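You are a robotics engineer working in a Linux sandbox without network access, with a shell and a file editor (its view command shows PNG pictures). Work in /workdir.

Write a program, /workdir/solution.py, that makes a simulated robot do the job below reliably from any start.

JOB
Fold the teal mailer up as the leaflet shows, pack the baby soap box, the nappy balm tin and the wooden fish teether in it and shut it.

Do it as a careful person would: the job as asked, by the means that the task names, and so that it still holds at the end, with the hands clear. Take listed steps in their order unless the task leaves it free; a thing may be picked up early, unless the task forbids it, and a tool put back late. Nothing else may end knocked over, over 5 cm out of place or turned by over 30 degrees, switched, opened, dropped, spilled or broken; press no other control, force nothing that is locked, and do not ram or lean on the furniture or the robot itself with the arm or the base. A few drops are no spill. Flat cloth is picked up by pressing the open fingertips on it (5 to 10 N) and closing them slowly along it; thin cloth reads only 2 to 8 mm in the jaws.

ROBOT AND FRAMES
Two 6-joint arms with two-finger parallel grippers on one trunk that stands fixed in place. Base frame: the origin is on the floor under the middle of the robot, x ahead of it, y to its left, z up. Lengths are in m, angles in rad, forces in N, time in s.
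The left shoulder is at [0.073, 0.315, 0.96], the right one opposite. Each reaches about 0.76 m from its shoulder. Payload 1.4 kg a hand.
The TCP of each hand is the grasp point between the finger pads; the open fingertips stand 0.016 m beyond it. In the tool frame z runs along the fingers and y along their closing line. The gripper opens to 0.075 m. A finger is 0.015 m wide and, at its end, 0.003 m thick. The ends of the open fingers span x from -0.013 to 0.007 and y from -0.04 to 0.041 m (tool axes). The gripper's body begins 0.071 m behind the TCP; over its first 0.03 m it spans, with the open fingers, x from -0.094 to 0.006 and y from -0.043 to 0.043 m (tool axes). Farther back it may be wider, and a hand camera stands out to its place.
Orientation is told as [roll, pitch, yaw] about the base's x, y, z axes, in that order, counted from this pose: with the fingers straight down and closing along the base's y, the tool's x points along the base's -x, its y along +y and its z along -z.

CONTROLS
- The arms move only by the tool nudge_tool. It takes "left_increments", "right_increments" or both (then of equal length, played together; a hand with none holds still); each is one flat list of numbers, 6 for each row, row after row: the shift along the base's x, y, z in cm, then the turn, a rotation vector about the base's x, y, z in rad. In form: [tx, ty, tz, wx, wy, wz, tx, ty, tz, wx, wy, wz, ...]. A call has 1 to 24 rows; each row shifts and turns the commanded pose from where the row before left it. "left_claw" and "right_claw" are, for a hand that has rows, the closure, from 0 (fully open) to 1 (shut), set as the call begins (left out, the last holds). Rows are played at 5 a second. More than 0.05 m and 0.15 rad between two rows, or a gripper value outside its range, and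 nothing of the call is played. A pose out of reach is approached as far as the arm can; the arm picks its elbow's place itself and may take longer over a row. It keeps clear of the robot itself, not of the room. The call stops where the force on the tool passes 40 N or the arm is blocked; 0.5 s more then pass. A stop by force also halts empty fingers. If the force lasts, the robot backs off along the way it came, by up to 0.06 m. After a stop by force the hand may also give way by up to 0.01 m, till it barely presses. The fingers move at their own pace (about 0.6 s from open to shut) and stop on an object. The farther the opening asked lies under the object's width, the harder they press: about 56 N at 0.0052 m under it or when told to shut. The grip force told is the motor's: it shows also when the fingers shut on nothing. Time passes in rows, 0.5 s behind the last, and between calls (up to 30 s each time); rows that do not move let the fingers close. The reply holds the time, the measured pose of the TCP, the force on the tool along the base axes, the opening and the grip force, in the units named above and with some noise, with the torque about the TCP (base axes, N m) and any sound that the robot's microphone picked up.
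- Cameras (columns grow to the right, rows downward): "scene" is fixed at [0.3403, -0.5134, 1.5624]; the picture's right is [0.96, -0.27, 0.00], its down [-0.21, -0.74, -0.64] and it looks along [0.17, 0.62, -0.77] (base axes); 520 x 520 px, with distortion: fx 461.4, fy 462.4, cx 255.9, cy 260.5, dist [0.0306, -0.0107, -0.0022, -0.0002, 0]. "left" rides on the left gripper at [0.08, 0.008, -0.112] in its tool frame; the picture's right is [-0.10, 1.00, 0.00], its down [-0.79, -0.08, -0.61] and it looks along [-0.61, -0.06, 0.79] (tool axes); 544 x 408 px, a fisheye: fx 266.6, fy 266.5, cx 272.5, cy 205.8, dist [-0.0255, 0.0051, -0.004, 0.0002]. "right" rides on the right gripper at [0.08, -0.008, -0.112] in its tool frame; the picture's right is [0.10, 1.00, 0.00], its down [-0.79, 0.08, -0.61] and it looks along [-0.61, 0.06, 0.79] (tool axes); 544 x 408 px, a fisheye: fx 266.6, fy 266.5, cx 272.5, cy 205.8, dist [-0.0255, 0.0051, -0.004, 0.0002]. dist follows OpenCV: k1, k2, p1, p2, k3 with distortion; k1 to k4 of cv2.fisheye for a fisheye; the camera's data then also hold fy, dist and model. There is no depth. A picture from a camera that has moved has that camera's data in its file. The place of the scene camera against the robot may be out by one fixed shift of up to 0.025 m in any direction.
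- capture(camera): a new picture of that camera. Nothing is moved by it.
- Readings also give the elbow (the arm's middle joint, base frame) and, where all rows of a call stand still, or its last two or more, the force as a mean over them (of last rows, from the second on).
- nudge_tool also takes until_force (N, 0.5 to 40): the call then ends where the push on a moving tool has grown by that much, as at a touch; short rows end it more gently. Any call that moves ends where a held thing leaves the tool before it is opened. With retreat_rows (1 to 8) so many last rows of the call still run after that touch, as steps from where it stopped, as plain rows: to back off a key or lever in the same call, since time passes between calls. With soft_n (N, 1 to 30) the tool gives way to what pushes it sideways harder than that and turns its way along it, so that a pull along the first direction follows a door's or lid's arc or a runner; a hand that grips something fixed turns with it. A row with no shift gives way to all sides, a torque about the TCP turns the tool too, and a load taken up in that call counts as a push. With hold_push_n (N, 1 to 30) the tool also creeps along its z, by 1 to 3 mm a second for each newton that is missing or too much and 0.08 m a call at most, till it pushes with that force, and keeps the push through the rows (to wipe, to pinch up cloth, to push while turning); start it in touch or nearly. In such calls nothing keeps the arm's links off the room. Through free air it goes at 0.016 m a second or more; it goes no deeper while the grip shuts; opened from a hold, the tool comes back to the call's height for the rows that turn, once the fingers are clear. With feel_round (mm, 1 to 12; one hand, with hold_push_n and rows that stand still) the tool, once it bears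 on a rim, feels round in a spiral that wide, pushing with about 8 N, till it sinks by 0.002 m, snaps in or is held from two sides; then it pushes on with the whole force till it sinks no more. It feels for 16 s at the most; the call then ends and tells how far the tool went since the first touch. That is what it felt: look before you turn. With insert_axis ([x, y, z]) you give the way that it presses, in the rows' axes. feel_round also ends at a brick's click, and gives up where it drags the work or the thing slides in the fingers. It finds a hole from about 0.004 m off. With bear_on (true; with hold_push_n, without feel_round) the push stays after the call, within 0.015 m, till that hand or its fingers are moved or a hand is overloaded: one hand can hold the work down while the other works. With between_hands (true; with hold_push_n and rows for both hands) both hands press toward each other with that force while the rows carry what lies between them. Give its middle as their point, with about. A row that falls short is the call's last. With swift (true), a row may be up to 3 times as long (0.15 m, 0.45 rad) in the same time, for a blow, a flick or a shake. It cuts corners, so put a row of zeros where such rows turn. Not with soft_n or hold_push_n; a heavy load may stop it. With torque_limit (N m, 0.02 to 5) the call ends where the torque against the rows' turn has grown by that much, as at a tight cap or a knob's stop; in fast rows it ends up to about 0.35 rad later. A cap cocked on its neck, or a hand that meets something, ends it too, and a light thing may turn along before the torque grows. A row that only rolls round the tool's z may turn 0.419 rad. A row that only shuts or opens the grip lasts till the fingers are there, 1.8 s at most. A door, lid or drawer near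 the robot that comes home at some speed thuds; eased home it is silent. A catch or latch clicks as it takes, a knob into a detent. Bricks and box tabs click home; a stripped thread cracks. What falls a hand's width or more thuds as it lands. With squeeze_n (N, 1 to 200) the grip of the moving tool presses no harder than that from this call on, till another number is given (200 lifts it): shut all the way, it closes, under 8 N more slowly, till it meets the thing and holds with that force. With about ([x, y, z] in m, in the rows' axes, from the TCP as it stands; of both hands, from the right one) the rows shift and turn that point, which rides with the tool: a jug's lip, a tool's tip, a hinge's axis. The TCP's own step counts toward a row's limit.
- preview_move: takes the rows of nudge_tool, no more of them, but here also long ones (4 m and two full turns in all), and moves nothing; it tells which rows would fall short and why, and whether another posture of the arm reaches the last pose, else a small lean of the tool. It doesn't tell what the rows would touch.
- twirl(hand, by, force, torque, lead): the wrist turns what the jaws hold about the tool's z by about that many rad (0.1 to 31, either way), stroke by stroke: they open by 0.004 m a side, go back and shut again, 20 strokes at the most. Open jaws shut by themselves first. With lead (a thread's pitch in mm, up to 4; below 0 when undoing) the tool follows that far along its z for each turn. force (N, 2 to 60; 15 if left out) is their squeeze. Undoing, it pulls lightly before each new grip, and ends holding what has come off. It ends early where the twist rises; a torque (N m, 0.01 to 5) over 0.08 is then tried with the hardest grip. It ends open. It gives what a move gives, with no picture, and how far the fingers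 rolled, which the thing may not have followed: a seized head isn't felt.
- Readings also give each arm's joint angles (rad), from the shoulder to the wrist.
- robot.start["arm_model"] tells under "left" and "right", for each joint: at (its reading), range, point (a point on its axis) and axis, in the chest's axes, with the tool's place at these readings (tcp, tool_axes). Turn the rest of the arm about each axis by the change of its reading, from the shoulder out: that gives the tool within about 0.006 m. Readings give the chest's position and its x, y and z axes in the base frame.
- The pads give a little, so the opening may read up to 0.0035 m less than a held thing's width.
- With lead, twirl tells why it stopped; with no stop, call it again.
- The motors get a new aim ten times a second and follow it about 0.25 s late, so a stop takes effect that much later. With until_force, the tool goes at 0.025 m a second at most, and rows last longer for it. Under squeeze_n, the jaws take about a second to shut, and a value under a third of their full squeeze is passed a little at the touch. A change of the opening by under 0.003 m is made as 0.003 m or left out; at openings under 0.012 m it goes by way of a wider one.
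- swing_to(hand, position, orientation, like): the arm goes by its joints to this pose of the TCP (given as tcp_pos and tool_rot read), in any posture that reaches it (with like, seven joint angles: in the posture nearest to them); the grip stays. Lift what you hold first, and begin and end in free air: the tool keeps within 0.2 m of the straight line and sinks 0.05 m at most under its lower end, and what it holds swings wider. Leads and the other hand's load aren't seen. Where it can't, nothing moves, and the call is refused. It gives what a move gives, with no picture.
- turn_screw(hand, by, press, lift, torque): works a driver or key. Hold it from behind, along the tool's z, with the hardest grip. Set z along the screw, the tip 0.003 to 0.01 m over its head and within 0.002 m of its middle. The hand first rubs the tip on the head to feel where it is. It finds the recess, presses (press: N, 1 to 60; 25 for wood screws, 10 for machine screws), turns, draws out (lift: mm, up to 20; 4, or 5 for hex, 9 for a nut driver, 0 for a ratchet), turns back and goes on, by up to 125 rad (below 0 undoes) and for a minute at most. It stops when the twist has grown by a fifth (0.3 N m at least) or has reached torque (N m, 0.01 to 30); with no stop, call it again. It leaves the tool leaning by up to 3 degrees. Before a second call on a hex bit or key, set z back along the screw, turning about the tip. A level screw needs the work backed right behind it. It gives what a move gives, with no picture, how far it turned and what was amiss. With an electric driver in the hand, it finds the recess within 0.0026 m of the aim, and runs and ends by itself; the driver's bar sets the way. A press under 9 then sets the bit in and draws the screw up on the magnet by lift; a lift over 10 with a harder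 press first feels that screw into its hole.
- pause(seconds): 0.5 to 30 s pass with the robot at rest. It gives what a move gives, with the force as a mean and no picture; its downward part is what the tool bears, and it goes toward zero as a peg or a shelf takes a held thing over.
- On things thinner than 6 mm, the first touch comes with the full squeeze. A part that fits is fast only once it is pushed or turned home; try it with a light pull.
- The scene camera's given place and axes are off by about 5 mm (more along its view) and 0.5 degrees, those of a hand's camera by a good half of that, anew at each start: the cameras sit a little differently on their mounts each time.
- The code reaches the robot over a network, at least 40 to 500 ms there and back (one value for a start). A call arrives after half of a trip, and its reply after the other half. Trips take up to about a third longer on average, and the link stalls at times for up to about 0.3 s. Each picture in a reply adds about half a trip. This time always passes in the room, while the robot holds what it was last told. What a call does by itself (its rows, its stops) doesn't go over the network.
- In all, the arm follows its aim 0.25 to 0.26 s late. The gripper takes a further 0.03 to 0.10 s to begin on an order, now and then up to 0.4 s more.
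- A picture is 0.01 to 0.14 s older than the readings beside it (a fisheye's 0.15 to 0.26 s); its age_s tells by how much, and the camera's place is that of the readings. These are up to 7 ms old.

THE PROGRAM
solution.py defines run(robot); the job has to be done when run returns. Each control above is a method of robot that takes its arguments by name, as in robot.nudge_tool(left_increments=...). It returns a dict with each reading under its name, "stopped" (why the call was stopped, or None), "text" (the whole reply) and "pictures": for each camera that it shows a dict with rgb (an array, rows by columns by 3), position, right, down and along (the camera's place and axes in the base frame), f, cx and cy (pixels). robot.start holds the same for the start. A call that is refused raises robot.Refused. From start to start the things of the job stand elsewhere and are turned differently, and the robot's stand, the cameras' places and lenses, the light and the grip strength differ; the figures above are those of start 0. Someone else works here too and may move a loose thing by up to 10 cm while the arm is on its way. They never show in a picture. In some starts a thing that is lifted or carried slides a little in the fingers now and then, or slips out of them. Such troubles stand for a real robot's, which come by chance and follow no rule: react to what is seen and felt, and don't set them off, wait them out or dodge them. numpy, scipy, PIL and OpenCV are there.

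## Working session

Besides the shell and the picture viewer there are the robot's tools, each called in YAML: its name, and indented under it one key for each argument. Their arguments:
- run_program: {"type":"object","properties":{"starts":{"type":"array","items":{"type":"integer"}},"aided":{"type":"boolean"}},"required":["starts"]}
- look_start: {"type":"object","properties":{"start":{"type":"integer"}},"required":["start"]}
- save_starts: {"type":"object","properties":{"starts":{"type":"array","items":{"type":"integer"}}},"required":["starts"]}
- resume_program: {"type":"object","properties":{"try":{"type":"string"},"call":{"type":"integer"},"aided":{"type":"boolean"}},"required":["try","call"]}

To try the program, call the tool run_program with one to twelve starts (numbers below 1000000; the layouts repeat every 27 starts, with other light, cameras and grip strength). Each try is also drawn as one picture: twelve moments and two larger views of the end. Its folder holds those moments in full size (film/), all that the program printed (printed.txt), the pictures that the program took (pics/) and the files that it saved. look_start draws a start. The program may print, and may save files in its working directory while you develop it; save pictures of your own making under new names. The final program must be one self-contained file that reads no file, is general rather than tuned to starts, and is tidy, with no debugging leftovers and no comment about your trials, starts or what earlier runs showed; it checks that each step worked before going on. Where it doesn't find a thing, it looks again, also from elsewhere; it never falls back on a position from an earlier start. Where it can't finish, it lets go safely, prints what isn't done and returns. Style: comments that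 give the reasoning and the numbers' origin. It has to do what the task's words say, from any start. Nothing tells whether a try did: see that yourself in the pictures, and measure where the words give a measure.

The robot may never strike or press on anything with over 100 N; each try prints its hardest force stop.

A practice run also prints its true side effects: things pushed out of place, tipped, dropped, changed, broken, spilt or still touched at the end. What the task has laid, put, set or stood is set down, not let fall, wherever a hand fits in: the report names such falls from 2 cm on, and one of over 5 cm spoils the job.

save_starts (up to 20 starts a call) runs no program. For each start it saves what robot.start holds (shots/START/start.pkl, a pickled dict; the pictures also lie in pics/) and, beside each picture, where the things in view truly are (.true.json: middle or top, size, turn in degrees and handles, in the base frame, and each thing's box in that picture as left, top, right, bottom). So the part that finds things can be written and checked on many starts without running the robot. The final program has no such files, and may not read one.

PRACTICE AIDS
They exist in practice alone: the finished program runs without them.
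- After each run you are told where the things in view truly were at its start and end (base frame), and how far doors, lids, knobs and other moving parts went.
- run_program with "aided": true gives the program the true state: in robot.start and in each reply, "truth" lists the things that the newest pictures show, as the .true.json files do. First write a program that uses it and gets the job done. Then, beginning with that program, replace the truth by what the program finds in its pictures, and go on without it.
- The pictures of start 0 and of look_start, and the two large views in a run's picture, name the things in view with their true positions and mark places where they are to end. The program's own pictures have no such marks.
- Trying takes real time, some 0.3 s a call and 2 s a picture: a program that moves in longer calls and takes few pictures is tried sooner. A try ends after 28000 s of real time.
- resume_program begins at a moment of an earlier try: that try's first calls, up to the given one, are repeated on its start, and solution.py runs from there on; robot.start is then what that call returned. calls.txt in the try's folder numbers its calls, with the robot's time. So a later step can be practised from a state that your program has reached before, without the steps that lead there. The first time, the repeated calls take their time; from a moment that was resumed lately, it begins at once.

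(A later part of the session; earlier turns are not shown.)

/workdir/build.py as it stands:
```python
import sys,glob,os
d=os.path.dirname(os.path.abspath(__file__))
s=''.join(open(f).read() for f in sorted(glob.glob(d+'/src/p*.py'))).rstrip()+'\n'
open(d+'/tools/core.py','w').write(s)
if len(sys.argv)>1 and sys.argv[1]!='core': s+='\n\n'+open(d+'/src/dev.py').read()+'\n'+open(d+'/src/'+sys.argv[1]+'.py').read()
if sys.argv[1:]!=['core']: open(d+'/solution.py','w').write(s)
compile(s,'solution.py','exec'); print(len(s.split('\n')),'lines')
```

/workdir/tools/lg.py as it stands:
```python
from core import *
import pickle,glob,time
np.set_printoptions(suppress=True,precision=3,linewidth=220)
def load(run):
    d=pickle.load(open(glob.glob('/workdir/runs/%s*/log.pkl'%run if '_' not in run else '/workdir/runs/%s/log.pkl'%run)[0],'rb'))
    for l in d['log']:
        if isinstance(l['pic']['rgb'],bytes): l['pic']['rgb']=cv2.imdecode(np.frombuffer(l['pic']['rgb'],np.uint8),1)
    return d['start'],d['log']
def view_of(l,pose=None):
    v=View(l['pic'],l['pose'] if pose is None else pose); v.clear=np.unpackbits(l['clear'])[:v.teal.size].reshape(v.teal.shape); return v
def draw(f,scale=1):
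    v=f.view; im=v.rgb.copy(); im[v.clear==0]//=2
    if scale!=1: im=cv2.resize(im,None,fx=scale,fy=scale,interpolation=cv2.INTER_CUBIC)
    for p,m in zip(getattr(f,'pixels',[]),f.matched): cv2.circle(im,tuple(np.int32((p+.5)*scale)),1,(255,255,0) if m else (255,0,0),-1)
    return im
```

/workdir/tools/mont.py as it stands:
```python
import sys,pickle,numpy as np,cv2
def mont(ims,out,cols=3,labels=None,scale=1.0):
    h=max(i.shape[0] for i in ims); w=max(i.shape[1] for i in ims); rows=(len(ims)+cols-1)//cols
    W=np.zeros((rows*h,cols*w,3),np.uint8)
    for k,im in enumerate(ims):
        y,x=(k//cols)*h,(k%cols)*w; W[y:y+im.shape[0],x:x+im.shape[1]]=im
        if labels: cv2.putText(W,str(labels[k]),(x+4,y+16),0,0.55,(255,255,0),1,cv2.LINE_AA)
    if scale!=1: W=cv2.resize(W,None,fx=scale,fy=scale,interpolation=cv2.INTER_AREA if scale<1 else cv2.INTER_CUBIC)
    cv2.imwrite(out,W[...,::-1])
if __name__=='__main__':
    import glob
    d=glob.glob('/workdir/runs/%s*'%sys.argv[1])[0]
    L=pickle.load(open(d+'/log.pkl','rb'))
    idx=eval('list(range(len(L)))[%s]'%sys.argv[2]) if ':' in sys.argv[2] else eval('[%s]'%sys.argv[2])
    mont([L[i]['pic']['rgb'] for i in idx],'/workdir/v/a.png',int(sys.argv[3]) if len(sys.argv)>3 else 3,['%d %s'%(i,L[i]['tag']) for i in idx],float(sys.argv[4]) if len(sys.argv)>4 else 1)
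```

```bash
cd /workdir && cat src/p8_close.py src/p9_run.py src/dev.py src/x_all.py src/x_r.py; cat l.sh s.sh r.sh
```

```text
# ----------------------------------------------------------------------------------- closing

LID_VIEW = {'back': 2, 'lid': 8, 'tuck': 12, 'wing right': 8, 'wing left': 8}


def lid_frame(lid):
    """x along the lid's crease, y up the lid, z out of its inner face."""
    return panel('lid', 89, lid) @ at((0, 111.9, 0))


def hold_side(hand):
    hand.press_on(pose((100, -22, 61), -90, 10, 35), 14)


def on_tuck(lid, tuck, out=12):
    """A fork on the tuck flap, its tips `out` from the crease."""
    return panel('tuck', 89, lid, tuck) @ pose((25, 216.6 + out, 0), 0, 30, 90)


def pinch_tuck(rig, hand):
    """Take the flap from above; a flap that leans back is set upright by the closing fingers."""
    look(rig, hand, LID_VIEW)
    lid, tuck = rig.angles['lid'], rig.angles.get('tuck', 0)
    upright = max(tuck, 10 - lid)
    fork = shift(on_tuck(lid, upright), 0, (on_tuck(lid, tuck, 30) - on_tuck(lid, upright, 30))[1, 3], 0)
    hand.fly(backed(fork, 65), jaws=64)
    hand.move(fork, step=15)
    hand.move(on_tuck(lid, upright), jaws=20)
    hand.pinch('tuck flap')


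def by_lid(lid, u, up, ahead):
    """Fingertips that come from the side and close across the lid."""
    return lid_frame(lid) @ pose((u, up, ahead), 0, 62, 90)


def behind_wing(lid, wing, out=38, jaws=50):
    """The front fingertip on the wing's back, `out` from its crease."""
    u, _, ahead = (92.3, 0, 0) + ry(-wing) @ (out, 0, -3)
    return by_lid(lid, u, 58, ahead - jaws / 2)


def fold_wing(rig, hand):
    """While the other hand holds the lid, sweep the wing round and squeeze it flat against it."""
    holder, name = rig.other(hand), 'wing' + hand.side
    if holder.goal()[2, 3] < 100 and holder.holds_card():
        holder.withdraw(24, 50)
    if hand.holds_card():
        hand.withdraw(30, 70)
    pull = rig.angles['lid'] < -15
    if pull:  # a lid that leans far back is out of the wing hand's reach
        hold_side(hand)
    else:
        hand.rest()
    pinch_tuck(rig, holder)
    if pull:
        push = FREE
        for _ in range(2):
            push, _ = holder.follow(on_tuck(8, 0), push)
        rig.angles.update({'lid': 0, 'tuck': 10})
        hand.move(shift(hand.goal(), 20, 0, 30))
    look(rig, hand, LID_VIEW, pose((190, -40, 150), -90, 10, 20))
    lid = rig.angles['lid'] + 6
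    hand.fly(behind_wing(lid, -14, 80), jaws=50)
    hand.move(*[behind_wing(lid, wing) for wing in (-28, 0, 25, 50, 75, 100, 125, 145)])
    hand.move(by_lid(lid, 66, 54, 6), jaws=16, step=5)
    hand.move(by_lid(lid, 84, 56, 14), jaws=44)
    hand.move(by_lid(lid, 125, 70, 20), by_lid(lid, 170, 100, 30))
    rig.angles[name] = 86
    look(rig, hand, LID_VIEW, pose((190, -40, 150), -90, 10, 20))
    if rig.angles[name] < 75:
        raise Failed('the%s wing has not stayed folded' % hand.side)


def fold_tuck(rig):
    """Crank the flap far over while the lid gives way backwards, which keeps the wrist in range."""
    hand = rig.right
    hold_side(rig.left)
    if not hand.holds_card():
        pinch_tuck(rig, hand)
    hand.move(*[on_tuck(*key) for key in ((-10, 30), (-30, 70), (-42, 105), (-52, 132))])
    hand.move(on_tuck(-30, 100), on_tuck(0, 70))
    hand.withdraw(30, 70)
    rig.angles.update({'lid': -10, 'tuck': 67})
    look(rig, hand, LID_VIEW)


def behind_lid(lid, jaws=0, side=0, up=78, back=25):
    """The rear fingertip on the lid's back, `up` from its crease."""
    R = attitude(0, back, side)
    return at(apply(lid_frame(lid), (25, up, -3)) - R[:, 1] * np.sign(R[1, 1]) * jaws / 2, R)


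def astride(lid, tuck, down_tuck, tilt, jaws):
    """The front fingertip on the flap's back, and the other finger beyond the lid's corner."""
    R = attitude(0, 25, -tilt)
    front = apply(panel('tuck', 89, lid, tuck), (25, 216.6 + down_tuck, -2))
    return at(front + R[:, 1] * np.sign(R[1, 1]) * jaws / 2, R)


def lower_lid(rig):
    """Push the lid nearly shut once, so that it comes to rest half way."""
    def by_corner(lid):
        return behind_lid(lid, up=92, back=np.interp(lid, [0, 50], [40, 25]))

    hand, behind = rig.right, by_corner(rig.angles['lid'] - 11)
    hand.fly(shift(behind, 130, 0, 40), jaws=0)
    hand.move(shift(behind, 70, 0, 10), behind, step=15)
    push = FREE
    for lid in (5, 20, 35, 50, 65, 80):
        push, _ = hand.follow(by_corner(lid), push, most=8)
    hand.move(*map(by_corner, (60, 40, 20)))
    hand.rise(185)
    rig.angles.update({'lid': 42, 'tuck': 67})


def shut_lid(rig):
    """Squeeze the flap in under the lid, lower it behind the front wall, and press the lid home."""
    hand = rig.right
    look(rig, hand, LID_VIEW)
    lid, tuck = rig.angles['lid'], rig.angles['tuck']
    hand.fly(shift(astride(lid, tuck, 41, 0, 75), 0, 0, 45), jaws=75)
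    hand.move(astride(lid, tuck, 41, 0, 75))
    # One finger folds the flap until the corner is a sharp wedge; a blunt one would slip away
    # downwards from a squeeze. The pushes are what the crease takes at each angle.
    for tuck, tilt, jaws, push in ((85, 3, 70, 1), (102, 8, 62, 1.5), (118, 14, 54, 2), (130, 20, 44, 2)):
        inward = panel('tuck', 89, 45, tuck)[:3, 2]
        hand.move((astride(45, tuck, 41, tilt, jaws), push * inward), jaws=jaws, step=6)
    hand.move((astride(46, 137, 41, 24, 35), (0, 1, 0)), jaws=35, step=6)
    hand.move(astride(47, 141, 41, 27, 28), jaws=28, step=6)
    rig.angles.update({'lid': 48, 'tuck': 135})
    look(rig, hand, LID_VIEW, None)
    hand.move(*[(astride(lid, 140, 41, lid - 22, 28), (0, -0.5, -2)) for lid in (54, 60, 67)], step=6)
    for key in ((68, 127, 38, 38, 35), (69, 110, 33, 28, 44)):
        hand.move((astride(*key), (0, -0.5, -2)), jaws=key[-1], step=6)
    hand.move((behind_lid(71, 52, -15, 75), (0, 0, -2)), jaws=52, step=6)
    hand.move((behind_lid(74, 60, 0, 75), (0, 0, -2)), jaws=60, step=6)
    hand.move(*[(behind_lid(lid, 60), (0, 0, -3)) for lid in (80, 90)], step=6)
    hand.move((hand.goal(), (0, 0, -10)))
    hand.rise(130)
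    rig.left.move(shift(rig.left.goal(), 10, 0, 60))
    rig.angles.update({'lid': 89, 'tuck': 90, 'wing right': 90, 'wing left': 90})
    look(rig, hand, {'lid': 5})
    for hand in rig.hands:
        hand.rest()


# ------------------------------------------------------------------------------ the whole job

def let_go(rig):
    """Set down what is carried, open both hands and take them clear."""
    if rig.carried:
        hand, thing, _ = rig.carried
        if abs(hand.opening() - thing.width) < 12:
            if np.abs(hand.goal()[:2, 3]).max() < 170:  # over the mailer
                hand.rise(CARRY)
                hand.fly(pose((210, -20, CARRY), -90, PACK_LEAN))
            hand.lower(GRIP_LEVEL)
            release(rig)
        else:
            rig.carried = thing.pose = None
    for hand in rig.hands:
        hand.relax()
        hand.grip(max(25, hand.opening()), squeeze_n=200)
        hand.rise(min(hand.goal()[2, 3] + 60, 200))
    for hand in rig.hands:
        hand.rest()


def attempt(rig, step, *arguments, tries=3):
    """Do a step; where its checks fail, let go and begin it again."""
    for left in range(tries - 1, -1, -1):
        try:
            return step(rig, *arguments)
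        except Failed as why:
            if not left:
                raise
            print('%s: %s; trying again' % (step.__name__, why))
            let_go(rig)


STEPS = [('calibrate the arms', calibrate),
         ('slide the mailer into reach', slide_blank),
         ('lift the lid wing', lift_wing),
         ('raise the back wall', raise_back),
         ('raise the front wall', raise_front),
         ('fold in the left ears', fold_ears, 'left'),
         ('lock the left side wall', roll_side, 'left'),
         ('fold in the right ears', fold_ears, 'right'),
         ('lock the right side wall', roll_side, 'right'),
         ('pack the baby soap box', pack, 'soap'),
         ('pack the wooden fish teether', pack, 'fish'),
         ('pack the nappy balm tin', pack, 'tin'),
         ('fold in the right wing', fold_wing, 'right'),
         ('fold in the left wing', fold_wing, 'left'),
         ('fold the tuck flap', fold_tuck),
         ('lower the lid', lower_lid),
         ('shut the lid', shut_lid)]


def run(robot):
    rig = Rig(robot)
    for _, step, *hands in STEPS:
        attempt(rig, step, *[getattr(rig, name) for name in hands])
# ---- development only
import pickle, os, sys, traceback, time
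np.set_printoptions(suppress=True, precision=2, linewidth=200)
TRUE={'front wall':'front','back wall':'back','lid':'lid','tuck flap':'tuck'}
for _s in ('right','left'):
    for _k,_v in (('front ear','front ear'),('back ear','back ear'),('outer wall','outer'),('wall top','top'),('inner wall','inner'),('lid wing','wing')): TRUE[_s+' '+_k]=_v+' '+_s
def short(n): return ''.join(w[0] for w in n.split()) if ' ' in n else n[:5]
class Spy:
    def __init__(s,robot):
        s.robot=robot; s.start=robot.start; s.Refused=robot.Refused; s.n=0; s.log=[]; s.ang={}; s.seen={}; s.box=None; s.tilt=0; s.items={}; s.last=robot.start; s.note(robot.start)
    def note(s,r):
        ang={}; piv={}; B=None
        for t in r.get('truth') or []:
            n=t['name'][12:]
            if t['name']=='teal mailer': B=on_table(*(1000*np.array(t['centre'][:2])),t['yaw']); s.tilt=t['tilt']
            elif n in TRUE and t['name'].startswith('teal'): ang[TRUE[n]]=t['now']; piv[TRUE[n]]=1000*np.array(t['pivot'])
            elif 'yaw' in t and 'centre' in t: s.items[t['name'].split()[1]]=np.r_[1000*np.array(t['centre']),t['yaw'],t['tilt']]
        if B is not None and s.tilt<2:
            ks=[k for k in ('front','back','outer left','outer right') if k in piv]
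            if len(ks)>2:
                A=np.array([[0,0]]+[PANELS[k][1][:2] for k in ks]); C=np.array([B[:2,3]]+[piv[k][:2] for k in ks]); y=np.degrees(np.angle((((C-C.mean(0))@[1,1j])*((A-A.mean(0))@[1,1j]).conj()).sum()))
                B=on_table(*(C.mean(0)-rz(y)[:2,:2]@A.mean(0)),y)
        if B is not None: s.box=B
        s.ang.update(ang); s.seen=ang
    def __getattr__(s,f):
        def call(**a):
            r=getattr(s.robot,f)(**a); s.n+=1; s.note(r)
            if f=='capture': s.log.append(dict(n=s.n,cam=a['camera'],pic=r['pictures'][a['camera']],r={k:v for k,v in s.last.items() if k not in('pictures','truth')},box=s.box,tilt=s.tilt,ang=dict(s.ang),seen=dict(s.seen),items=dict(s.items),tag=''))
            elif f!='preview_move':
                s.last=r; extra=[l for l in r['text'].split('\n') if not l.startswith(('time_s','left_','right_','chest','left joints','right joints','stops so far'))]
                if extra: say('   !',s.n,' | '.join(extra)[:200])
            return r
        return call
_view=Rig.view
def _logged(s,hand):
    v=_view(s,hand); s.robot.log[-1].update(pose=v.pose,clear=np.packbits(v.clear),q=hand.joints(),mount=hand.mount,errors=hand.arm.errors.copy(),place=hand.place(),guess=(s.box,dict(s.angles)),tag=[f.name for f in traceback.extract_stack() if f.name not in('_logged','view','look','measure','_measure')][-1]); return v
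Rig.view=_logged
def dump(spy):
    for l in spy.log:
        if not isinstance(l['pic']['rgb'],bytes): l['pic']=dict(l['pic'],rgb=cv2.imencode('.png',l['pic']['rgb'])[1].tobytes())
    pickle.dump(dict(start={k:v for k,v in spy.start.items() if k not in('pictures',)},log=spy.log),open('log.pkl','wb'))
# ---- staged runner with checkpoints
LOG=open('log.txt','w',buffering=1)
def say(*a): _print(*a,file=LOG)
SPY=None
def gauge(M): return SPY.G@M
def rel(A,B):
    d=inverse(A)@B; return '(%.0f %.0f %.1f)'%(d[0,3],d[1,3],yaw_of(d))
def wrapf(owner,name,after):
    f=getattr(owner,name) if not isinstance(owner,dict) else owner[name]
    def g(*a,**k):
        r=f(*a,**k); after(r,*a,**k); return r
    g.__name__=name
    if isinstance(owner,dict): owner[name]=g
    else: setattr(owner,name,g)
def _sight(r,c,h,v):
    if SPY.box is not None and c.blank is not None:
        if SPY.stage=='calibrate': SPY.G=c.blank@inverse(SPY.box)
        say('#%d sight'%SPY.n,h.name,r,'surprise %.0f'%c.surprise,'err',rel(gauge(SPY.box),c.blank),'mid',apply(c.blank,MIDDLE)[:2].round(),'yaw %.1f'%yaw_of(c.blank))
wrapf(Calibration,'sight',_sight)
def _seek(r,t,v,near,radius):
    x=SPY.items.get(t.name.split()[1]); say("#%d seek"%SPY.n,t.name.split()[1],radius,'%.2f'%r[0],r[1][:2,3].round(),'err',rel(gauge(on_table(x[0],x[1],x[3])),r[1]) if x is not None else '?')
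wrapf(Thing,'seek',_seek)
wrapf(Hand,'touch',lambda r,h,M,n: say('#%d touch'%SPY.n,h.name,r[:3,3].round(1),'F',h.force().round()))
wrapf(globals(),'pick',lambda r,g,t,l: say('#%d picked'%SPY.n,t.name,r and round(r.opening(),1)))
def items(rig): return ' '.join('%s(%.0f %.0f %.0f y%.0f t%.0f)'%(k,*apply(inverse(SPY.box),x[:3]),wrap(x[3]-yaw_of(SPY.box)),x[4]) for k,x in SPY.items.items() if k in('soap','balm','fish')) if SPY.box is not None else ''
wrapf(globals(),'release',lambda r,g: say('#%d released'%SPY.n,items(g)))
ORACLE=False; PEEK=False
def state(names=None):
    S=SPY; return ' '.join('%s=%d%s'%(short(k),round(v),'' if k in S.seen else '?') for k,v in S.ang.items() if abs(v)>2 and (names is None or k in names))
_look=look
def look(rig,hand,spreads,*a,**k):
    S=SPY; who=traceback.extract_stack()[-2].name
    try: fit=_look(rig,hand,spreads,*a,**k)
    except Failed as e:
        say('#%d look FAILED'%S.n,who,e,state()); raise
    l=S.log[-1]; l['spreads']=spreads; l['G']=S.G; l['slide']=k.get('slide',8)
    if S.box is not None:
        S.capture(camera='scene'); S.log.pop(); l.update(box=S.box,ang=dict(S.ang),seen={**l['seen'],**S.seen},tilt=S.tilt)
        say('#%d look'%l['n'],who,hand.name,'%d/%d'%(fit.matched.sum(),len(fit.matched)),'err',rel(gauge(S.box),rig.box),'moved',rel(l['guess'][0],rig.box),' '.join('%s %d/%d%s'%(short(h),round(rig.angles[h]),round(S.ang.get(h,0)),'' if h in l['seen'] else '?') for h in spreads),'| off:',' '.join('%s %d/%d'%(short(h),rig.angles.get(h,0),v) for h,v in S.ang.items() if h not in spreads and abs(rig.angles.get(h,0)-v)>6),'tilt %d'%S.tilt if S.tilt>1 else '')
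        if ORACLE: rig.box=gauge(S.box); rig.angles.update(S.ang)
    else: say('#%d look'%l['n'],who,hand.name,'%d/%d'%(fit.matched.sum(),len(fit.matched)),'moved',rel(l['guess'][0],rig.box),' '.join('%s %d'%(short(h),round(rig.angles[h])) for h in spreads))
    return fit
def _good(r,f,share):
    if traceback.extract_stack()[-3].name=='raise_front':
        M=f.error@f.box; say('#%d tipped'%SPY.n,'%d/%d'%(f.matched.sum(),len(f.matched)),'tilt %.0f/%.0f'%(np.degrees(np.arccos(M[2,2])),SPY.tilt),M[:3,3].round(),gauge(SPY.box)[:2,3].round() if SPY.box is not None else '',state())
wrapf(Fit,'good',_good)
_play=Rig.play; STATES=[]
KEY=lambda r: np.r_[r['time_s']/2000,r['left_tcp_pos'],r['right_tcp_pos'],r['left_tool_rot'],r['right_tool_rot'],r['left_opening'],r['right_opening']]
def snapshot(rig,stage):
    spy=SPY; state=dict(rig={k:v for k,v in rig.__dict__.items() if k not in('robot','reply','left','right','hands','calibration','things','carried','soap','fish','tin')},hands=[dict({k:v for k,v in h.__dict__.items() if k!='rig'},arm=h.arm.__dict__) for h in rig.hands],cal={k:v for k,v in rig.calibration.__dict__.items() if k!='hands'},things=[t.__dict__ for t in rig.things])
    return (stage,state,spy.G,spy.n,spy.ang,spy.items,spy.box)
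def _played(s,paths,jaws,**o):
    try: _play(s,paths,jaws,**o); STATES.append((KEY(s.reply),pickle.dumps(snapshot(s,SPY.stage))))
    finally:
        if SPY.stage.startswith(PEEK_IN) or TRACE:
            f=[f for f in traceback.extract_stack() if f.name not in('_played','move','grip','travel','fly','follow','rise','pinch','withdraw','g','rest')][-1]
            if f.name not in('touch','press_on','look') and SPY.stage not in('calibrate','slide_blank'):
                x=''
                if SPY.stage.startswith(PEEK_IN) and SPY.box is not None:
                    SPY.capture(camera='scene'); SPY.log[-1]['tag']='%s:%d'%(f.name,f.lineno); x=(items(s) if SPY.stage.startswith('pack') else state(WATCH if 'side' in SPY.stage or 'ears' in SPY.stage else ['lid','tuck','wing left','wing right']))+' box'+rel(s.box,gauge(SPY.box))+(' tilt %d'%SPY.tilt if SPY.tilt>1 else '')
                say('  #%d %s:%d'%(SPY.n,f.name,f.lineno),*['%s %s lag %s F %s op %.1f'%(h.name[0],h.tip().round().astype(int),(h.goal()[:3,3]-h.tip()).round().astype(int),h.force().round().astype(int),h.opening()) for h in paths],x)
Rig.play=_played
PEEK_IN=(); TRACE=True; WATCH=None
nm=lambda s: '_'.join([s[1].__name__,*map(str,s[2:])])
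_print=print
def print(*a): _print(*a); say('PRINT',*a)
def staged(robot,until=None,steps=None,source=None,then=None):
    global SPY
    SPY=spy=Spy(robot); spy.G=np.eye(4); first=0; r=robot.start; D='/workdir/v/st2/'; os.makedirs(D,exist_ok=True); t0=time.time()
    key=lambda r: np.r_[r['time_s']/2000,r['left_tcp_pos'],r['right_tcp_pos'],r['left_tool_rot'],r['right_tool_rot']]
    if r['time_s']>0:
        d,f=min((norm(np.array([float(x) for x in f[:-4].split('_')])-key(r)),f) for f in os.listdir(D)); say('resume',d)
        blob=open(D+f,'rb').read()
        if source: d,blob=min((norm(k-KEY(r)),b) for k,b in pickle.load(open('/workdir/runs/%s/states.pkl'%source,'rb'))); say('exact',d)
        stage,state,spy.G,spy.n,ang,spy.items,box=pickle.loads(blob); spy.ang={**ang,**spy.ang}; spy.box=box if spy.box is None else spy.box
        rig=Rig.__new__(Rig); make=lambda c,d: (lambda o: (o.__dict__.update(d),o)[1])(c.__new__(c))
        rig.__dict__.update(state['rig']); rig.robot=spy; rig.reply=r; rig.carried=None; rig.left,rig.right=rig.hands=tuple(make(Hand,dict({'jaws':0,**h},rig=rig,arm=make(Arm,h['arm']))) for h in state['hands'])
        rig.calibration=make(Calibration,dict(state['cal'],hands=rig.hands)); rig.soap,rig.fish,rig.tin=rig.things=things_to_pack()
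        for a,b in zip(rig.things,state['things']): a.pose,a.packed=b['pose'],b['packed']
        if d>.01:
            _print('resume mismatch',d)
            for h in rig.hands: h.restart()
            rig.box=gauge(spy.box); rig.angles.update(spy.ang)
        first=[nm(s) for s in STEPS].index(then or stage) if then or not steps else 0
    else: rig=Rig(spy)
    try:
        for step in [('',f) for f in steps or []]+(STEPS[first:] if then or not steps else []):
            spy.stage=nm(step)
            if step[0] and (step is not STEPS[first] or steps):
                rig.call('pause',seconds=.5)
                pickle.dump(snapshot(rig,nm(step)),open(D+'_'.join('%.4f'%x for x in key(rig.reply))+'.pkl','wb'))
            say('==== %s at call %d, t=%.0f, real %.0f'%(nm(step),spy.n,rig.reply['time_s'],time.time()-t0))
            if nm(step)==until: break
            attempt(rig,step[1],*[getattr(rig,n) for n in step[2:]],tries=TRIES)
        print('ok',spy.n)
    except Exception as e:
        say(traceback.format_exc()); print('FAILED in',spy.stage,spy.n,repr(e)[:150])
        for c in ('scene','left','right'): spy.capture(camera=c)
    dump(spy); pickle.dump(STATES,open('states.pkl','wb'))
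TRIES=3
ORACLE=False; PEEK_IN=('shut',); TRIES=3; WATCH=[n+s for n in ('outer','top','inner') for s in(' left',' right')]+['back']
def run(robot): staged(robot)
ORACLE=False; PEEK_IN=('roll',); TRIES=1; WATCH=[n+s for n in ('outer','top','inner','front ear','back ear') for s in(' left',' right')]+['back']
def run(robot):
    staged(robot,until='fold_ears_right')
#!/bin/bash
# l.sh [n lines] [run]: tail of the newest run's logs
r=${2:-$(ls runs | sort -n | tail -1 | cut -d_ -f1)}
for d in runs/${r}_*; do echo "--- $d"; grep -v "^ *File\|Traceback\|^    [a-z~^]" $d/log.txt | tail -${1:-25} | cut -c1-${3:-190}; done
#!/bin/bash
# s.sh run: one line a roll attempt
for d in runs/$1_*; do echo "--- $d"; grep "roll_side:\|raise_side:\|gather_side\|click\|touch [a-z]* .\(9\|10\)[0-9]\.[0-9]* *-\?[0-9.]* *[56]\|PRINT roll\|==== roll" $d/log.txt | python3 -c "
import sys,re
out=''
for l in sys.stdin:
    m=re.search(r'(\w+):(\d+) . \[ *(\S+) +(\S+) +(\S+)\] lag \[.*? (\S+)\] F \[.*?(\S+)\] op (\S+)',l)
    if m: out+=' %s,%s/%s%s'%(m[3],m[5],round(float(m[8])),'F'+m[7] if abs(int(m[7]))>5 else '') if int(m[5])<70 and int(m[3])<110 else ''
    elif 'click' in l: out+=' CLICK'
    elif 'touch' in l: out+=' T'+l.split(']')[0].split()[-1]
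    elif 'PRINT' in l: out+=' FAIL\n'
    else: out+='\n'+l.split()[1][10]+':'
print(out.strip())
"; done
#!/bin/bash
# r.sh run [from to]: roll trace
grep "_side:\|_side \|click\|touch\|PRINT\|stopped" runs/$1/log.txt | sed 's/[a-z]*_side//; s/ [bf]e[lr]=[-0-9]*//g; s/  */ /g; s/lag //; s/back=[0-9]*//; s/?//g; s/stopped in row.*left the tool.*/slip/' | cut -c1-150 | sed -n "${2:-1},${3:-99}p"
```

```bash
cd /workdir && python3 build.py x_r && grep -n "==== " runs/108_start1/log.txt && sed -n '/==== fold_tuck/,$p' runs/108_start1/log.txt | cut -c1-200 | head -70
```

```text
1960 lines
1:==== calibrate at call 0, t=0, real 0
20:==== slide_blank at call 59, t=96, real 48
106:==== lift_wing at call 406, t=556, real 291
120:==== raise_back at call 439, t=600, real 319
141:==== raise_front at call 475, t=651, real 366
157:==== fold_ears_left at call 502, t=706, real 426
175:==== roll_side_left at call 526, t=752, real 479
206:==== fold_ears_right at call 568, t=804, real 549
230:==== roll_side_right at call 606, t=865, real 612
259:==== pack_soap at call 645, t=915, real 670
287:==== pack_fish at call 678, t=958, real 693
324:==== pack_tin at call 720, t=1008, real 718
349:==== fold_wing_right at call 750, t=1049, real 738
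366:==== fold_wing_left at call 782, t=1102, real 782
383:==== fold_tuck at call 808, t=1147, real 820
390:==== lower_lid at call 824, t=1172, real 844
401:==== shut_lid at call 835, t=1193, real 860
==== fold_tuck at call 808, t=1147, real 820
#815 touch left [ 98.1 -22.9  62.6] F [ 0.  1. 14.]
  #816 fold_tuck:1682 r [ 23 127 131] lag [ 2  0 -7] F [ 1 -2  4] op 2.0 
  #817 fold_tuck:1683 r [ 22  48 168] lag [ 3 -2  0] F [-1  2  0] op 2.0 
  #818 fold_tuck:1684 r [ 22  47 169] lag [ 3 -2  0] F [-2  2 -2] op 30.3 
  #819 fold_tuck:1684 r [ 57  -9 191] lag [ 3 -2 -1] F [-1  1 -1] op 30.3 
#822 look fold_tuck right 261/308 err (-2 3 -0.6) moved (-5 1 -0.8) back 89/91 lid -11/-13 tuck 67/65 wr 84/84 wl 86/82 | off:  
==== lower_lid at call 824, t=1172, real 844
  #825 lower_lid:1708 r [155  91 182] lag [0 3 0] F [ 0 -5 -2] op 0.0 
  #826 lower_lid:1709 r [ 25  90 141] lag [0 4 2] F [ 2 -5 -1] op 0.0 
  #827 lower_lid:1712 r [ 23  57 150] lag [ 2 -6  2] F [-1  5  1] op 0.0 
  #828 lower_lid:1712 r [ 23  34 148] lag [ 2 -6  0] F [-3  6  1] op 0.0 
  #829 lower_lid:1712 r [ 24  11 140] lag [ 1 -5 -3] F [0 5 2] op 0.0 
  #830 lower_lid:1712 r [ 23  -5 126] lag [ 2 -7 -5] F [-1  6  4] op 0.0 
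  #831 lower_lid:1712 r [ 26 -16 106] lag [ -1 -11  -4] F [2 2 6] op 0.0 
  #832 lower_lid:1712 r [ 30 -41  78] lag [-5  7  2] F [1 3 3] op 0.0 
  #833 lower_lid:1713 r [ 25  28 147] lag [0 0 0] F [ 0 -3 -1] op 0.0 
  #834 lower_lid:1714 r [ 24  27 183] lag [1 1 2] F [-1  2 -1] op 0.0 
==== shut_lid at call 835, t=1193, real 860
#838 look shut_lid right 226/259 err (-2 3 0.2) moved (-3 -76 -40.2) back 90/91 lid 7/5 tuck 66/64 wr 82/84 wl 86/82 | off:  
  #841 shut_lid:1723 r [ 27  44 223] lag [-2 -2 -1] F [-3  0  1] op 74.8 wr=84 lid=5 wl=82 tuck=64 box(2 -3 -0.2)
  #843 shut_lid:1724 r [ 25  43 180] lag [ 0  0 -3] F [1 0 1] op 74.8 wr=84 lid=5 wl=82 tuck=64 box(2 -3 -0.2)
  #845 shut_lid:1729 r [ 24 -10 114] lag [ 1 -6 -2] F [-1  3  2] op 70.0 wr=84 lid=22 wl=82 tuck=65 box(2 -3 -0.2)
  #847 shut_lid:1729 r [ 24  -3 108] lag [ 1 -8 -2] F [-1  1  3] op 62.2 wr=84 lid=20 wl=82 tuck=65 box(2 -4 -0.6)
   ! 848 stopped in row 2 (right hand): the held thing left the tool; the commanded pose is now the measured one
  #850 shut_lid:1729 r [ 25   3 103] lag [ 0 -9 -1] F [2 1 2] op 53.0 wr=84 lid=18 wl=82 tuck=65 box(2 -5 -1.4)
  #852 shut_lid:1729 r [ 26   6 103] lag [ -1 -10  -2] F [-1  5  0] op 45.6 wr=84 lid=18 wl=82 tuck=71 box(3 -8 -2.7)
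  #854 shut_lid:1730 r [ 26   4 101] lag [-1 -7 -2] F [-2  5  0] op 45.2 wr=84 lid=21 wl=82 tuck=72 box(3 -8 -2.7)
  #856 shut_lid:1731 r [25  2 99] lag [ 0 -7 -2] F [-1  5  1] op 45.2 wr=84 lid=24 wl=82 tuck=72 box(3 -8 -2.7)
#858 look shut_lid right 110/140 err (-2 0 0.2) moved (1 -8 -2.3) back 94/91 lid 20/24 tuck 73/71 wr 80/84 wl 85/82 | off:  
  #861 shut_lid:1734 r [26  6 96] lag [ -1 -21 -22] F [1 6 4] op 44.9 wr=87 lid=41 wl=87 tuck=74 box(4 -6 -3.6)
  #863 shut_lid:1736 r [24 -7 87] lag [  1 -13 -13] F [-1  1  5] op 44.9 wr=87 lid=39 wl=87 tuck=70 box(4 -6 -3.6)
  #865 shut_lid:1736 r [24 -6 92] lag [  1 -20 -16] F [0 1 8] op 45.9 wr=85 lid=34 wl=86 tuck=67 box(4 -6 -3.6)
  #867 shut_lid:1737 r [23 -8 94] lag [  2 -31 -13] F [-1  3  9] op 53.4 wr=84 lid=30 wl=83 tuck=67 box(4 -6 -3.8)
  #869 shut_lid:1738 r [23 -5 94] lag [  2 -41 -10] F [ 4  3 18] op 61.9 wr=84 lid=23 wl=82 tuck=72 box(4 -6 -3.8)
  #871 shut_lid:1739 r [21 -2 82] lag [  4 -51 -19] F [ 5  6 32] op 61.9 wr=84 lid=24 wl=82 tuck=84 box(4 -7 -3.5)
  #873 shut_lid:1740 r [24 -2 80] lag [  1 -51 -16] F [ 8  3 34] op 61.9 wr=84 lid=25 wl=82 tuck=84 box(4 -7 -3.5)
  #875 shut_lid:1741 r [ 37 -34 121] lag [-12 -19   9] F [ 1  5 -6] op 60.9 wr=84 lid=3 wl=82 tuck=70 box(13 -41 -20.5) tilt 5
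   ! 876 stopped in row 4 (right hand): the held thing left the tool; the commanded pose is now the measured one
  #878 shut_lid:1742 l [113 -12 123] lag [-1 -3 -1] F [-2 -2 -1] op 0.0 wr=84 lid=5 wl=82 tuck=57 box(-4 -63 -15.5)
   ! 880 heard: thud, thud, thud
#881 look shut_lid right 4/135 err (-144 -41 -50.3) moved (-5 -167 8.2) lid 89/5? | off: wl 90/82 tuck 90/51 tilt 93
  #884 shut_lid:1746 l [ 86 169 129] lag [-1 -3  1] F [ 0  0 -2] op 0.0 wr=84? lid=5? wl=82? tuck=51? box(61 137 50.3) tilt 93
  #886 shut_lid:1746 l [260  13 200] lag [-1 -4  0] F [ 0  0 -2] op 0.0 wr=84? lid=5? wl=82? tuck=51? box(61 137 50.3) tilt 93
  #888 shut_lid:1746 r [281 389 199] lag [ 0 -1  1] F [ 1 -2 -1] op 58.8 wr=84? lid=5? wl=82? tuck=51? box(61 137 50.3) tilt 93
PRINT ok 888
```

```bash
cd /workdir && grep -v "^ *File\|Traceback\|^    [a-z~^]" runs/108_start15/log.txt | cut -c1-200 | grep -v sight | head -70; cat tools/sh.py
```

```text
==== calibrate at call 0, t=0, real 0
==== slide_blank at call 59, t=99, real 50
#63 seek soap 290 0.62 [324. 594.] err (259 302 -19.2)
#63 seek fish 290 0.44 [670. 472.] err (375 -540 98.8)
#63 seek balm 290 0.67 [532. 386.] err (-0 -3 110.8)
#67 seek soap 290 0.66 [ 468. -162.] err (-502 415 -167.2)
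#67 seek fish 290 1.25 [ 467. -156.] err (-2 1 0.8)
#67 seek balm 290 0.32 [ 458. -144.] err (499 187 110.8)
#71 seek soap 290 1.26 [691. 452.] err (4 3 -179.2)
#71 seek balm 290 1.33 [531. 386.] err (0 -4 110.8)
#77 seek fish 130 1.26 [ 467. -151.] err (2 -2 -1.2)
#79 picked wooden fish teether 45.1
   ! 81 stopped in row 7 (right hand): the held thing left the tool; the commanded pose is now the measured one
PRINT park: a move was stopped (stopped in row 7 (right hand): the held thing left the tool; the commanded pose is now the measured one); trying again
#93 seek fish 290 0.47 [671. 472.] err (200 -667 75.8)
#97 seek fish 290 1.26 [ 516. -208.] err (-3 0 -0.2)
#100 seek fish 130 1.29 [ 515. -206.] err (-1 -1 -0.2)
#102 picked wooden fish teether 45.1
#106 released soap(-418 200 9 y-147 t0) balm(-316 61 9 y-15 t0) fish(347 272 9 y-77 t0)
#112 seek soap 130 1.28 [696. 454.] err (4 -3 -179.2)
#122 touch left [456.1 329.4  24.6] F [1. 1. 7.]
#128 seek soap 130 1.34 [632. 437.] err (3 2 -0.2)
#136 touch left [439.1 258.4  23. ] F [1. 2. 9.]
#142 seek soap 130 1.27 [572. 422.] err (1 -0 -0.2)
#150 touch left [424.7 202.1  22.7] F [-1. -3.  6.]
#156 seek soap 130 1.40 [513. 407.] err (2 3 -0.2)
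#159 seek soap 130 1.43 [513. 408.] err (2 3 -0.2)
#164 seek soap 290 1.02 [513. 409.] err (3 2 179.8)
#168 seek soap 290 0.46 [ 420. -124.] err (-455 290 -42.2)
#172 seek soap 290 1.34 [513. 409.] err (3 2 -0.2)
#176 seek soap 290 0.63 [ 585. -309.] err (-689 207 -112.2)
#180 seek soap 290 1.28 [514. 410.] err (4 1 -0.2)
#184 seek soap 290 0.65 [ 586. -314.] err (-694 208 -120.2)
#188 seek soap 290 1.32 [514. 411.] err (5 1 -0.2)
#192 seek soap 290 0.65 [ 585. -315.] err (-694 209 59.8)
#196 seek soap 290 1.32 [513. 406.] err (0 3 -0.2)
#200 seek soap 290 0.63 [ 586. -315.] err (-695 208 63.8)
PRINT park: the baby soap box is not to be seen; trying again
#210 seek soap 290 1.03 [512. 409.] err (3 3 -0.2)
#214 seek soap 290 0.45 [ 420. -124.] err (-455 290 -42.2)
#218 seek soap 290 1.34 [513. 408.] err (2 2 -0.2)
#222 seek soap 290 0.65 [ 585. -310.] err (-690 207 73.8)
#226 seek soap 290 1.28 [514. 409.] err (3 1 -0.2)
#230 seek soap 290 0.65 [ 586. -313.] err (-693 208 61.8)
#234 seek soap 290 1.32 [514. 411.] err (4 1 -0.2)
#238 seek soap 290 0.66 [ 586. -314.] err (-694 208 59.8)
#242 seek soap 290 1.31 [513. 406.] err (0 3 -0.2)
#246 seek soap 290 0.62 [ 587. -315.] err (-695 207 -114.2)
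PRINT park: the baby soap box is not to be seen; trying again
#256 seek soap 290 1.04 [512. 409.] err (4 3 -0.2)
#260 seek soap 290 0.45 [ 420. -124.] err (-456 290 -42.2)
#264 seek soap 290 1.36 [513. 409.] err (3 2 -0.2)
#268 seek soap 290 0.61 [ 584. -317.] err (-696 211 -118.2)
#272 seek soap 290 1.28 [514. 409.] err (3 1 -0.2)
#276 seek soap 290 0.65 [ 585. -314.] err (-694 209 -120.2)
#280 seek soap 290 1.33 [515. 411.] err (4 -0 -0.2)
#284 seek soap 290 0.64 [ 585. -314.] err (-694 209 -120.2)
#288 seek soap 290 1.31 [513. 406.] err (-0 4 -0.2)
#292 seek soap 290 0.62 [ 586. -316.] err (-696 209 63.8)
PRINT slide_blank: the baby soap box is not to be seen; trying again
#301 seek soap 290 1.03 [512. 410.] err (5 3 -0.2)
#305 seek soap 290 0.45 [ 420. -124.] err (-455 290 -42.2)
#309 seek soap 290 1.35 [513. 410.] err (4 2 -0.2)
#313 seek soap 290 0.64 [ 586. -310.] err (-690 206 73.8)
#317 seek soap 290 1.29 [514. 409.] err (3 1 -0.2)
#321 seek soap 290 0.64 [ 586. -314.] err (-694 208 61.8)
#325 seek soap 290 1.33 [514. 411.] err (4 1 -0.2)
#329 seek soap 290 0.65 [ 585. -314.] err (-694 209 59.8)
#333 seek soap 290 1.31 [513. 406.] err (1 3 -0.2)
#337 seek soap 290 0.63 [ 585. -312.] err (-692 208 73.8)
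from lg import *
from mont import mont
import sys
st,log=load(sys.argv[1]); ns=eval('[%s]'%sys.argv[2]) if ':' not in sys.argv[2] else [l['n'] for l in log if int(sys.argv[2].split(':')[0])<=l['n']<=int(sys.argv[2].split(':')[1])]
L=[l for l in log if l['n'] in ns]
mont([l['pic']['rgb'] for l in L],'../v/a.png',int(sys.argv[3]) if len(sys.argv)>3 else 3,['%d %s %s'%(l['n'],l['cam'],l['tag']) for l in L],float(sys.argv[4]) if len(sys.argv)>4 else 1)
```

```bash
cd /workdir && sed -n '20,105p' runs/108_start1/log.txt | cut -c1-150; ls shots | head -40
```

```text
==== slide_blank at call 59, t=96, real 48
#63 seek soap 290 0.66 [315. 456.] err (256 -423 63.8)
#63 seek fish 290 0.59 [505. 299.] err (-580 85 -29.2)
#63 seek balm 290 0.97 [498. 285.] err (-1 1 -150.2)
#67 seek soap 290 0.61 [ 490. -281.] err (425 316 73.8)
#67 seek fish 290 1.16 [ 495. -287.] err (0 1 0.8)
#71 seek soap 290 0.99 [734. 189.] err (-2 2 179.8)
#74 sight right True surprise 5 err (0 0 -0.0) mid [446. -14.] yaw -108.9
#77 seek fish 130 1.25 [ 495. -288.] err (1 1 0.8)
#79 picked wooden fish teether 45.6
#83 released soap(-285 250 9 y-45 t0) balm(-301 -2 9 y-109 t0) fish(246 237 9 y106 t0)
#89 seek balm 130 0.52 [493. 286.] err (4 3 -150.2)
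#91 picked nappy balm tin 48.3
#95 released soap(-285 250 9 y-45 t0) balm(-347 59 9 y-109 t0) fish(246 237 9 y106 t0)
#99 seek soap 130 0.52 [713. 193.] err (15 -11 179.8)
#104 seek soap 290 0.66 [315. 457.] err (255 -423 63.8)
#108 seek soap 290 0.41 [ 331. -249.] err (553 217 139.8)
#112 seek soap 290 1.02 [732. 189.] err (-1 1 179.8)
#115 seek soap 130 0.53 [718. 191.] err (11 -7 179.8)
#120 seek soap 290 0.66 [315. 457.] err (255 -423 63.8)
#124 seek soap 290 0.40 [ 331. -249.] err (553 216 139.8)
#128 seek soap 290 0.98 [734. 189.] err (-2 2 179.8)
#131 seek soap 130 0.50 [713. 193.] err (15 -11 179.8)
#136 seek soap 290 0.65 [316. 456.] err (255 -422 63.8)
#140 seek soap 290 0.50 [ 318. -257.] err (568 218 -120.2)
#144 seek soap 290 1.03 [733. 190.] err (-2 1 179.8)
#147 seek soap 130 0.54 [716. 193.] err (12 -9 179.8)
#152 seek soap 290 0.64 [315. 456.] err (256 -423 63.8)
#156 seek soap 290 0.41 [ 330. -248.] err (553 215 139.8)
#160 seek soap 290 1.01 [733. 188.] err (-1 2 179.8)
#163 seek soap 130 0.54 [713. 193.] err (15 -11 179.8)
#168 seek soap 290 0.66 [315. 456.] err (256 -423 63.8)
#172 seek soap 290 0.41 [ 330. -248.] err (553 216 139.8)
#176 seek soap 290 1.04 [733. 189.] err (-1 1 179.8)
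#179 seek soap 130 0.52 [719. 193.] err (9 -9 179.8)
#184 seek soap 290 0.64 [315. 457.] err (255 -423 63.8)
#188 seek soap 290 0.50 [ 318. -257.] err (568 218 -120.2)
#192 seek soap 290 1.01 [733. 189.] err (-2 1 179.8)
#195 seek soap 130 0.54 [722. 191.] err (7 -6 179.8)
#200 seek soap 290 0.64 [315. 456.] err (256 -423 63.8)
#204 seek soap 290 0.51 [ 318. -257.] err (568 218 -120.2)
#208 seek soap 290 1.00 [733. 189.] err (-1 2 179.8)
#211 seek soap 130 0.49 [712. 194.] err (15 -12 179.8)
#216 seek soap 290 0.65 [315. 456.] err (256 -423 63.8)
#220 seek soap 290 0.40 [ 328. -249.] err (555 215 -44.2)
#224 seek soap 290 0.97 [733. 189.] err (-2 1 179.8)
#227 seek soap 130 0.54 [713. 192.] err (15 -11 179.8)
#232 seek soap 290 0.65 [315. 457.] err (255 -424 63.8)
#236 seek soap 290 0.50 [ 318. -256.] err (568 217 -120.2)
#240 seek soap 290 0.99 [732. 190.] err (-1 1 179.8)
#243 seek soap 130 0.50 [713. 193.] err (15 -11 179.8)
PRINT park: the baby soap box could not be picked up; trying again
#253 seek soap 290 0.66 [315. 456.] err (255 -423 63.8)
#257 seek soap 290 0.41 [ 330. -249.] err (554 216 135.8)
#261 seek soap 290 0.99 [732. 189.] err (-0 1 179.8)
#264 seek soap 130 0.52 [711. 192.] err (17 -11 177.8)
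#269 seek soap 290 0.64 [315. 456.] err (256 -423 63.8)
#273 seek soap 290 0.40 [ 332. -250.] err (552 218 137.8)
#277 seek soap 290 1.01 [731. 189.] err (0 0 179.8)
#280 seek soap 130 0.54 [713. 192.] err (15 -10 179.8)
#285 seek soap 290 0.66 [315. 457.] err (255 -424 63.8)
#289 seek soap 290 0.49 [ 318. -256.] err (568 217 -120.2)
#293 seek soap 290 1.00 [732. 190.] err (-1 0 179.8)
#296 seek soap 130 0.50 [713. 194.] err (15 -12 179.8)
#301 seek soap 290 0.66 [315. 456.] err (256 -423 63.8)
#305 seek soap 290 0.49 [ 318. -257.] err (568 218 -120.2)
#309 seek soap 290 1.02 [733. 189.] err (-1 1 179.8)
#312 seek soap 130 0.53 [712. 193.] err (16 -12 179.8)
#317 seek soap 290 0.65 [315. 456.] err (256 -423 63.8)
#321 seek soap 290 0.50 [ 317. -257.] err (569 217 -120.2)
#325 seek soap 290 1.00 [734. 189.] err (-2 2 179.8)
#328 seek soap 130 0.56 [727. 191.] err (3 -3 179.8)
#338 touch left [181.1 336.1  21.8] F [-1.  4.  7.]
#344 seek soap 130 1.26 [672. 202.] err (-2 0 179.8)
#346 picked baby soap box 47.6
#350 released soap(-373 -49 9 y-71 t0) balm(-347 59 9 y-109 t0) fish(246 237 9 y106 t0)
#356 sight right True surprise 4 err (0 0 -0.1) mid [446. -14.] yaw -108.9
#362 touch left [61.  87.2  7. ] F [ 1. -0.  6.]
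#368 touch right [91.1 55.4  5.4] F [ 2. -6.  4.]
#372 sight right True surprise 5 err (1 2 -0.1) mid [422.   0.] yaw -95.2
#378 touch left [79.3 47.7  4.6] F [-0.  1.  9.]
#384 touch right [79.  40.1  4.2] F [ 1. -2.  6.]
#388 sight right True surprise 3 err (0 1 0.1) mid [423.   1.] yaw -93.2
#394 touch left [77.1 49.6  6. ] F [ 1. -2.  8.]
#401 touch right [78.2 44.2  4.1] F [ 2. -4.  7.]
#405 sight right True surprise 3 err (1 2 -0.1) mid [423.   0.] yaw -92.0
0
1
10
11
12
13
14
15
16
17
18
19
2
20
21
22
23
24
25
26
3
4
5
6
7
8
9
```

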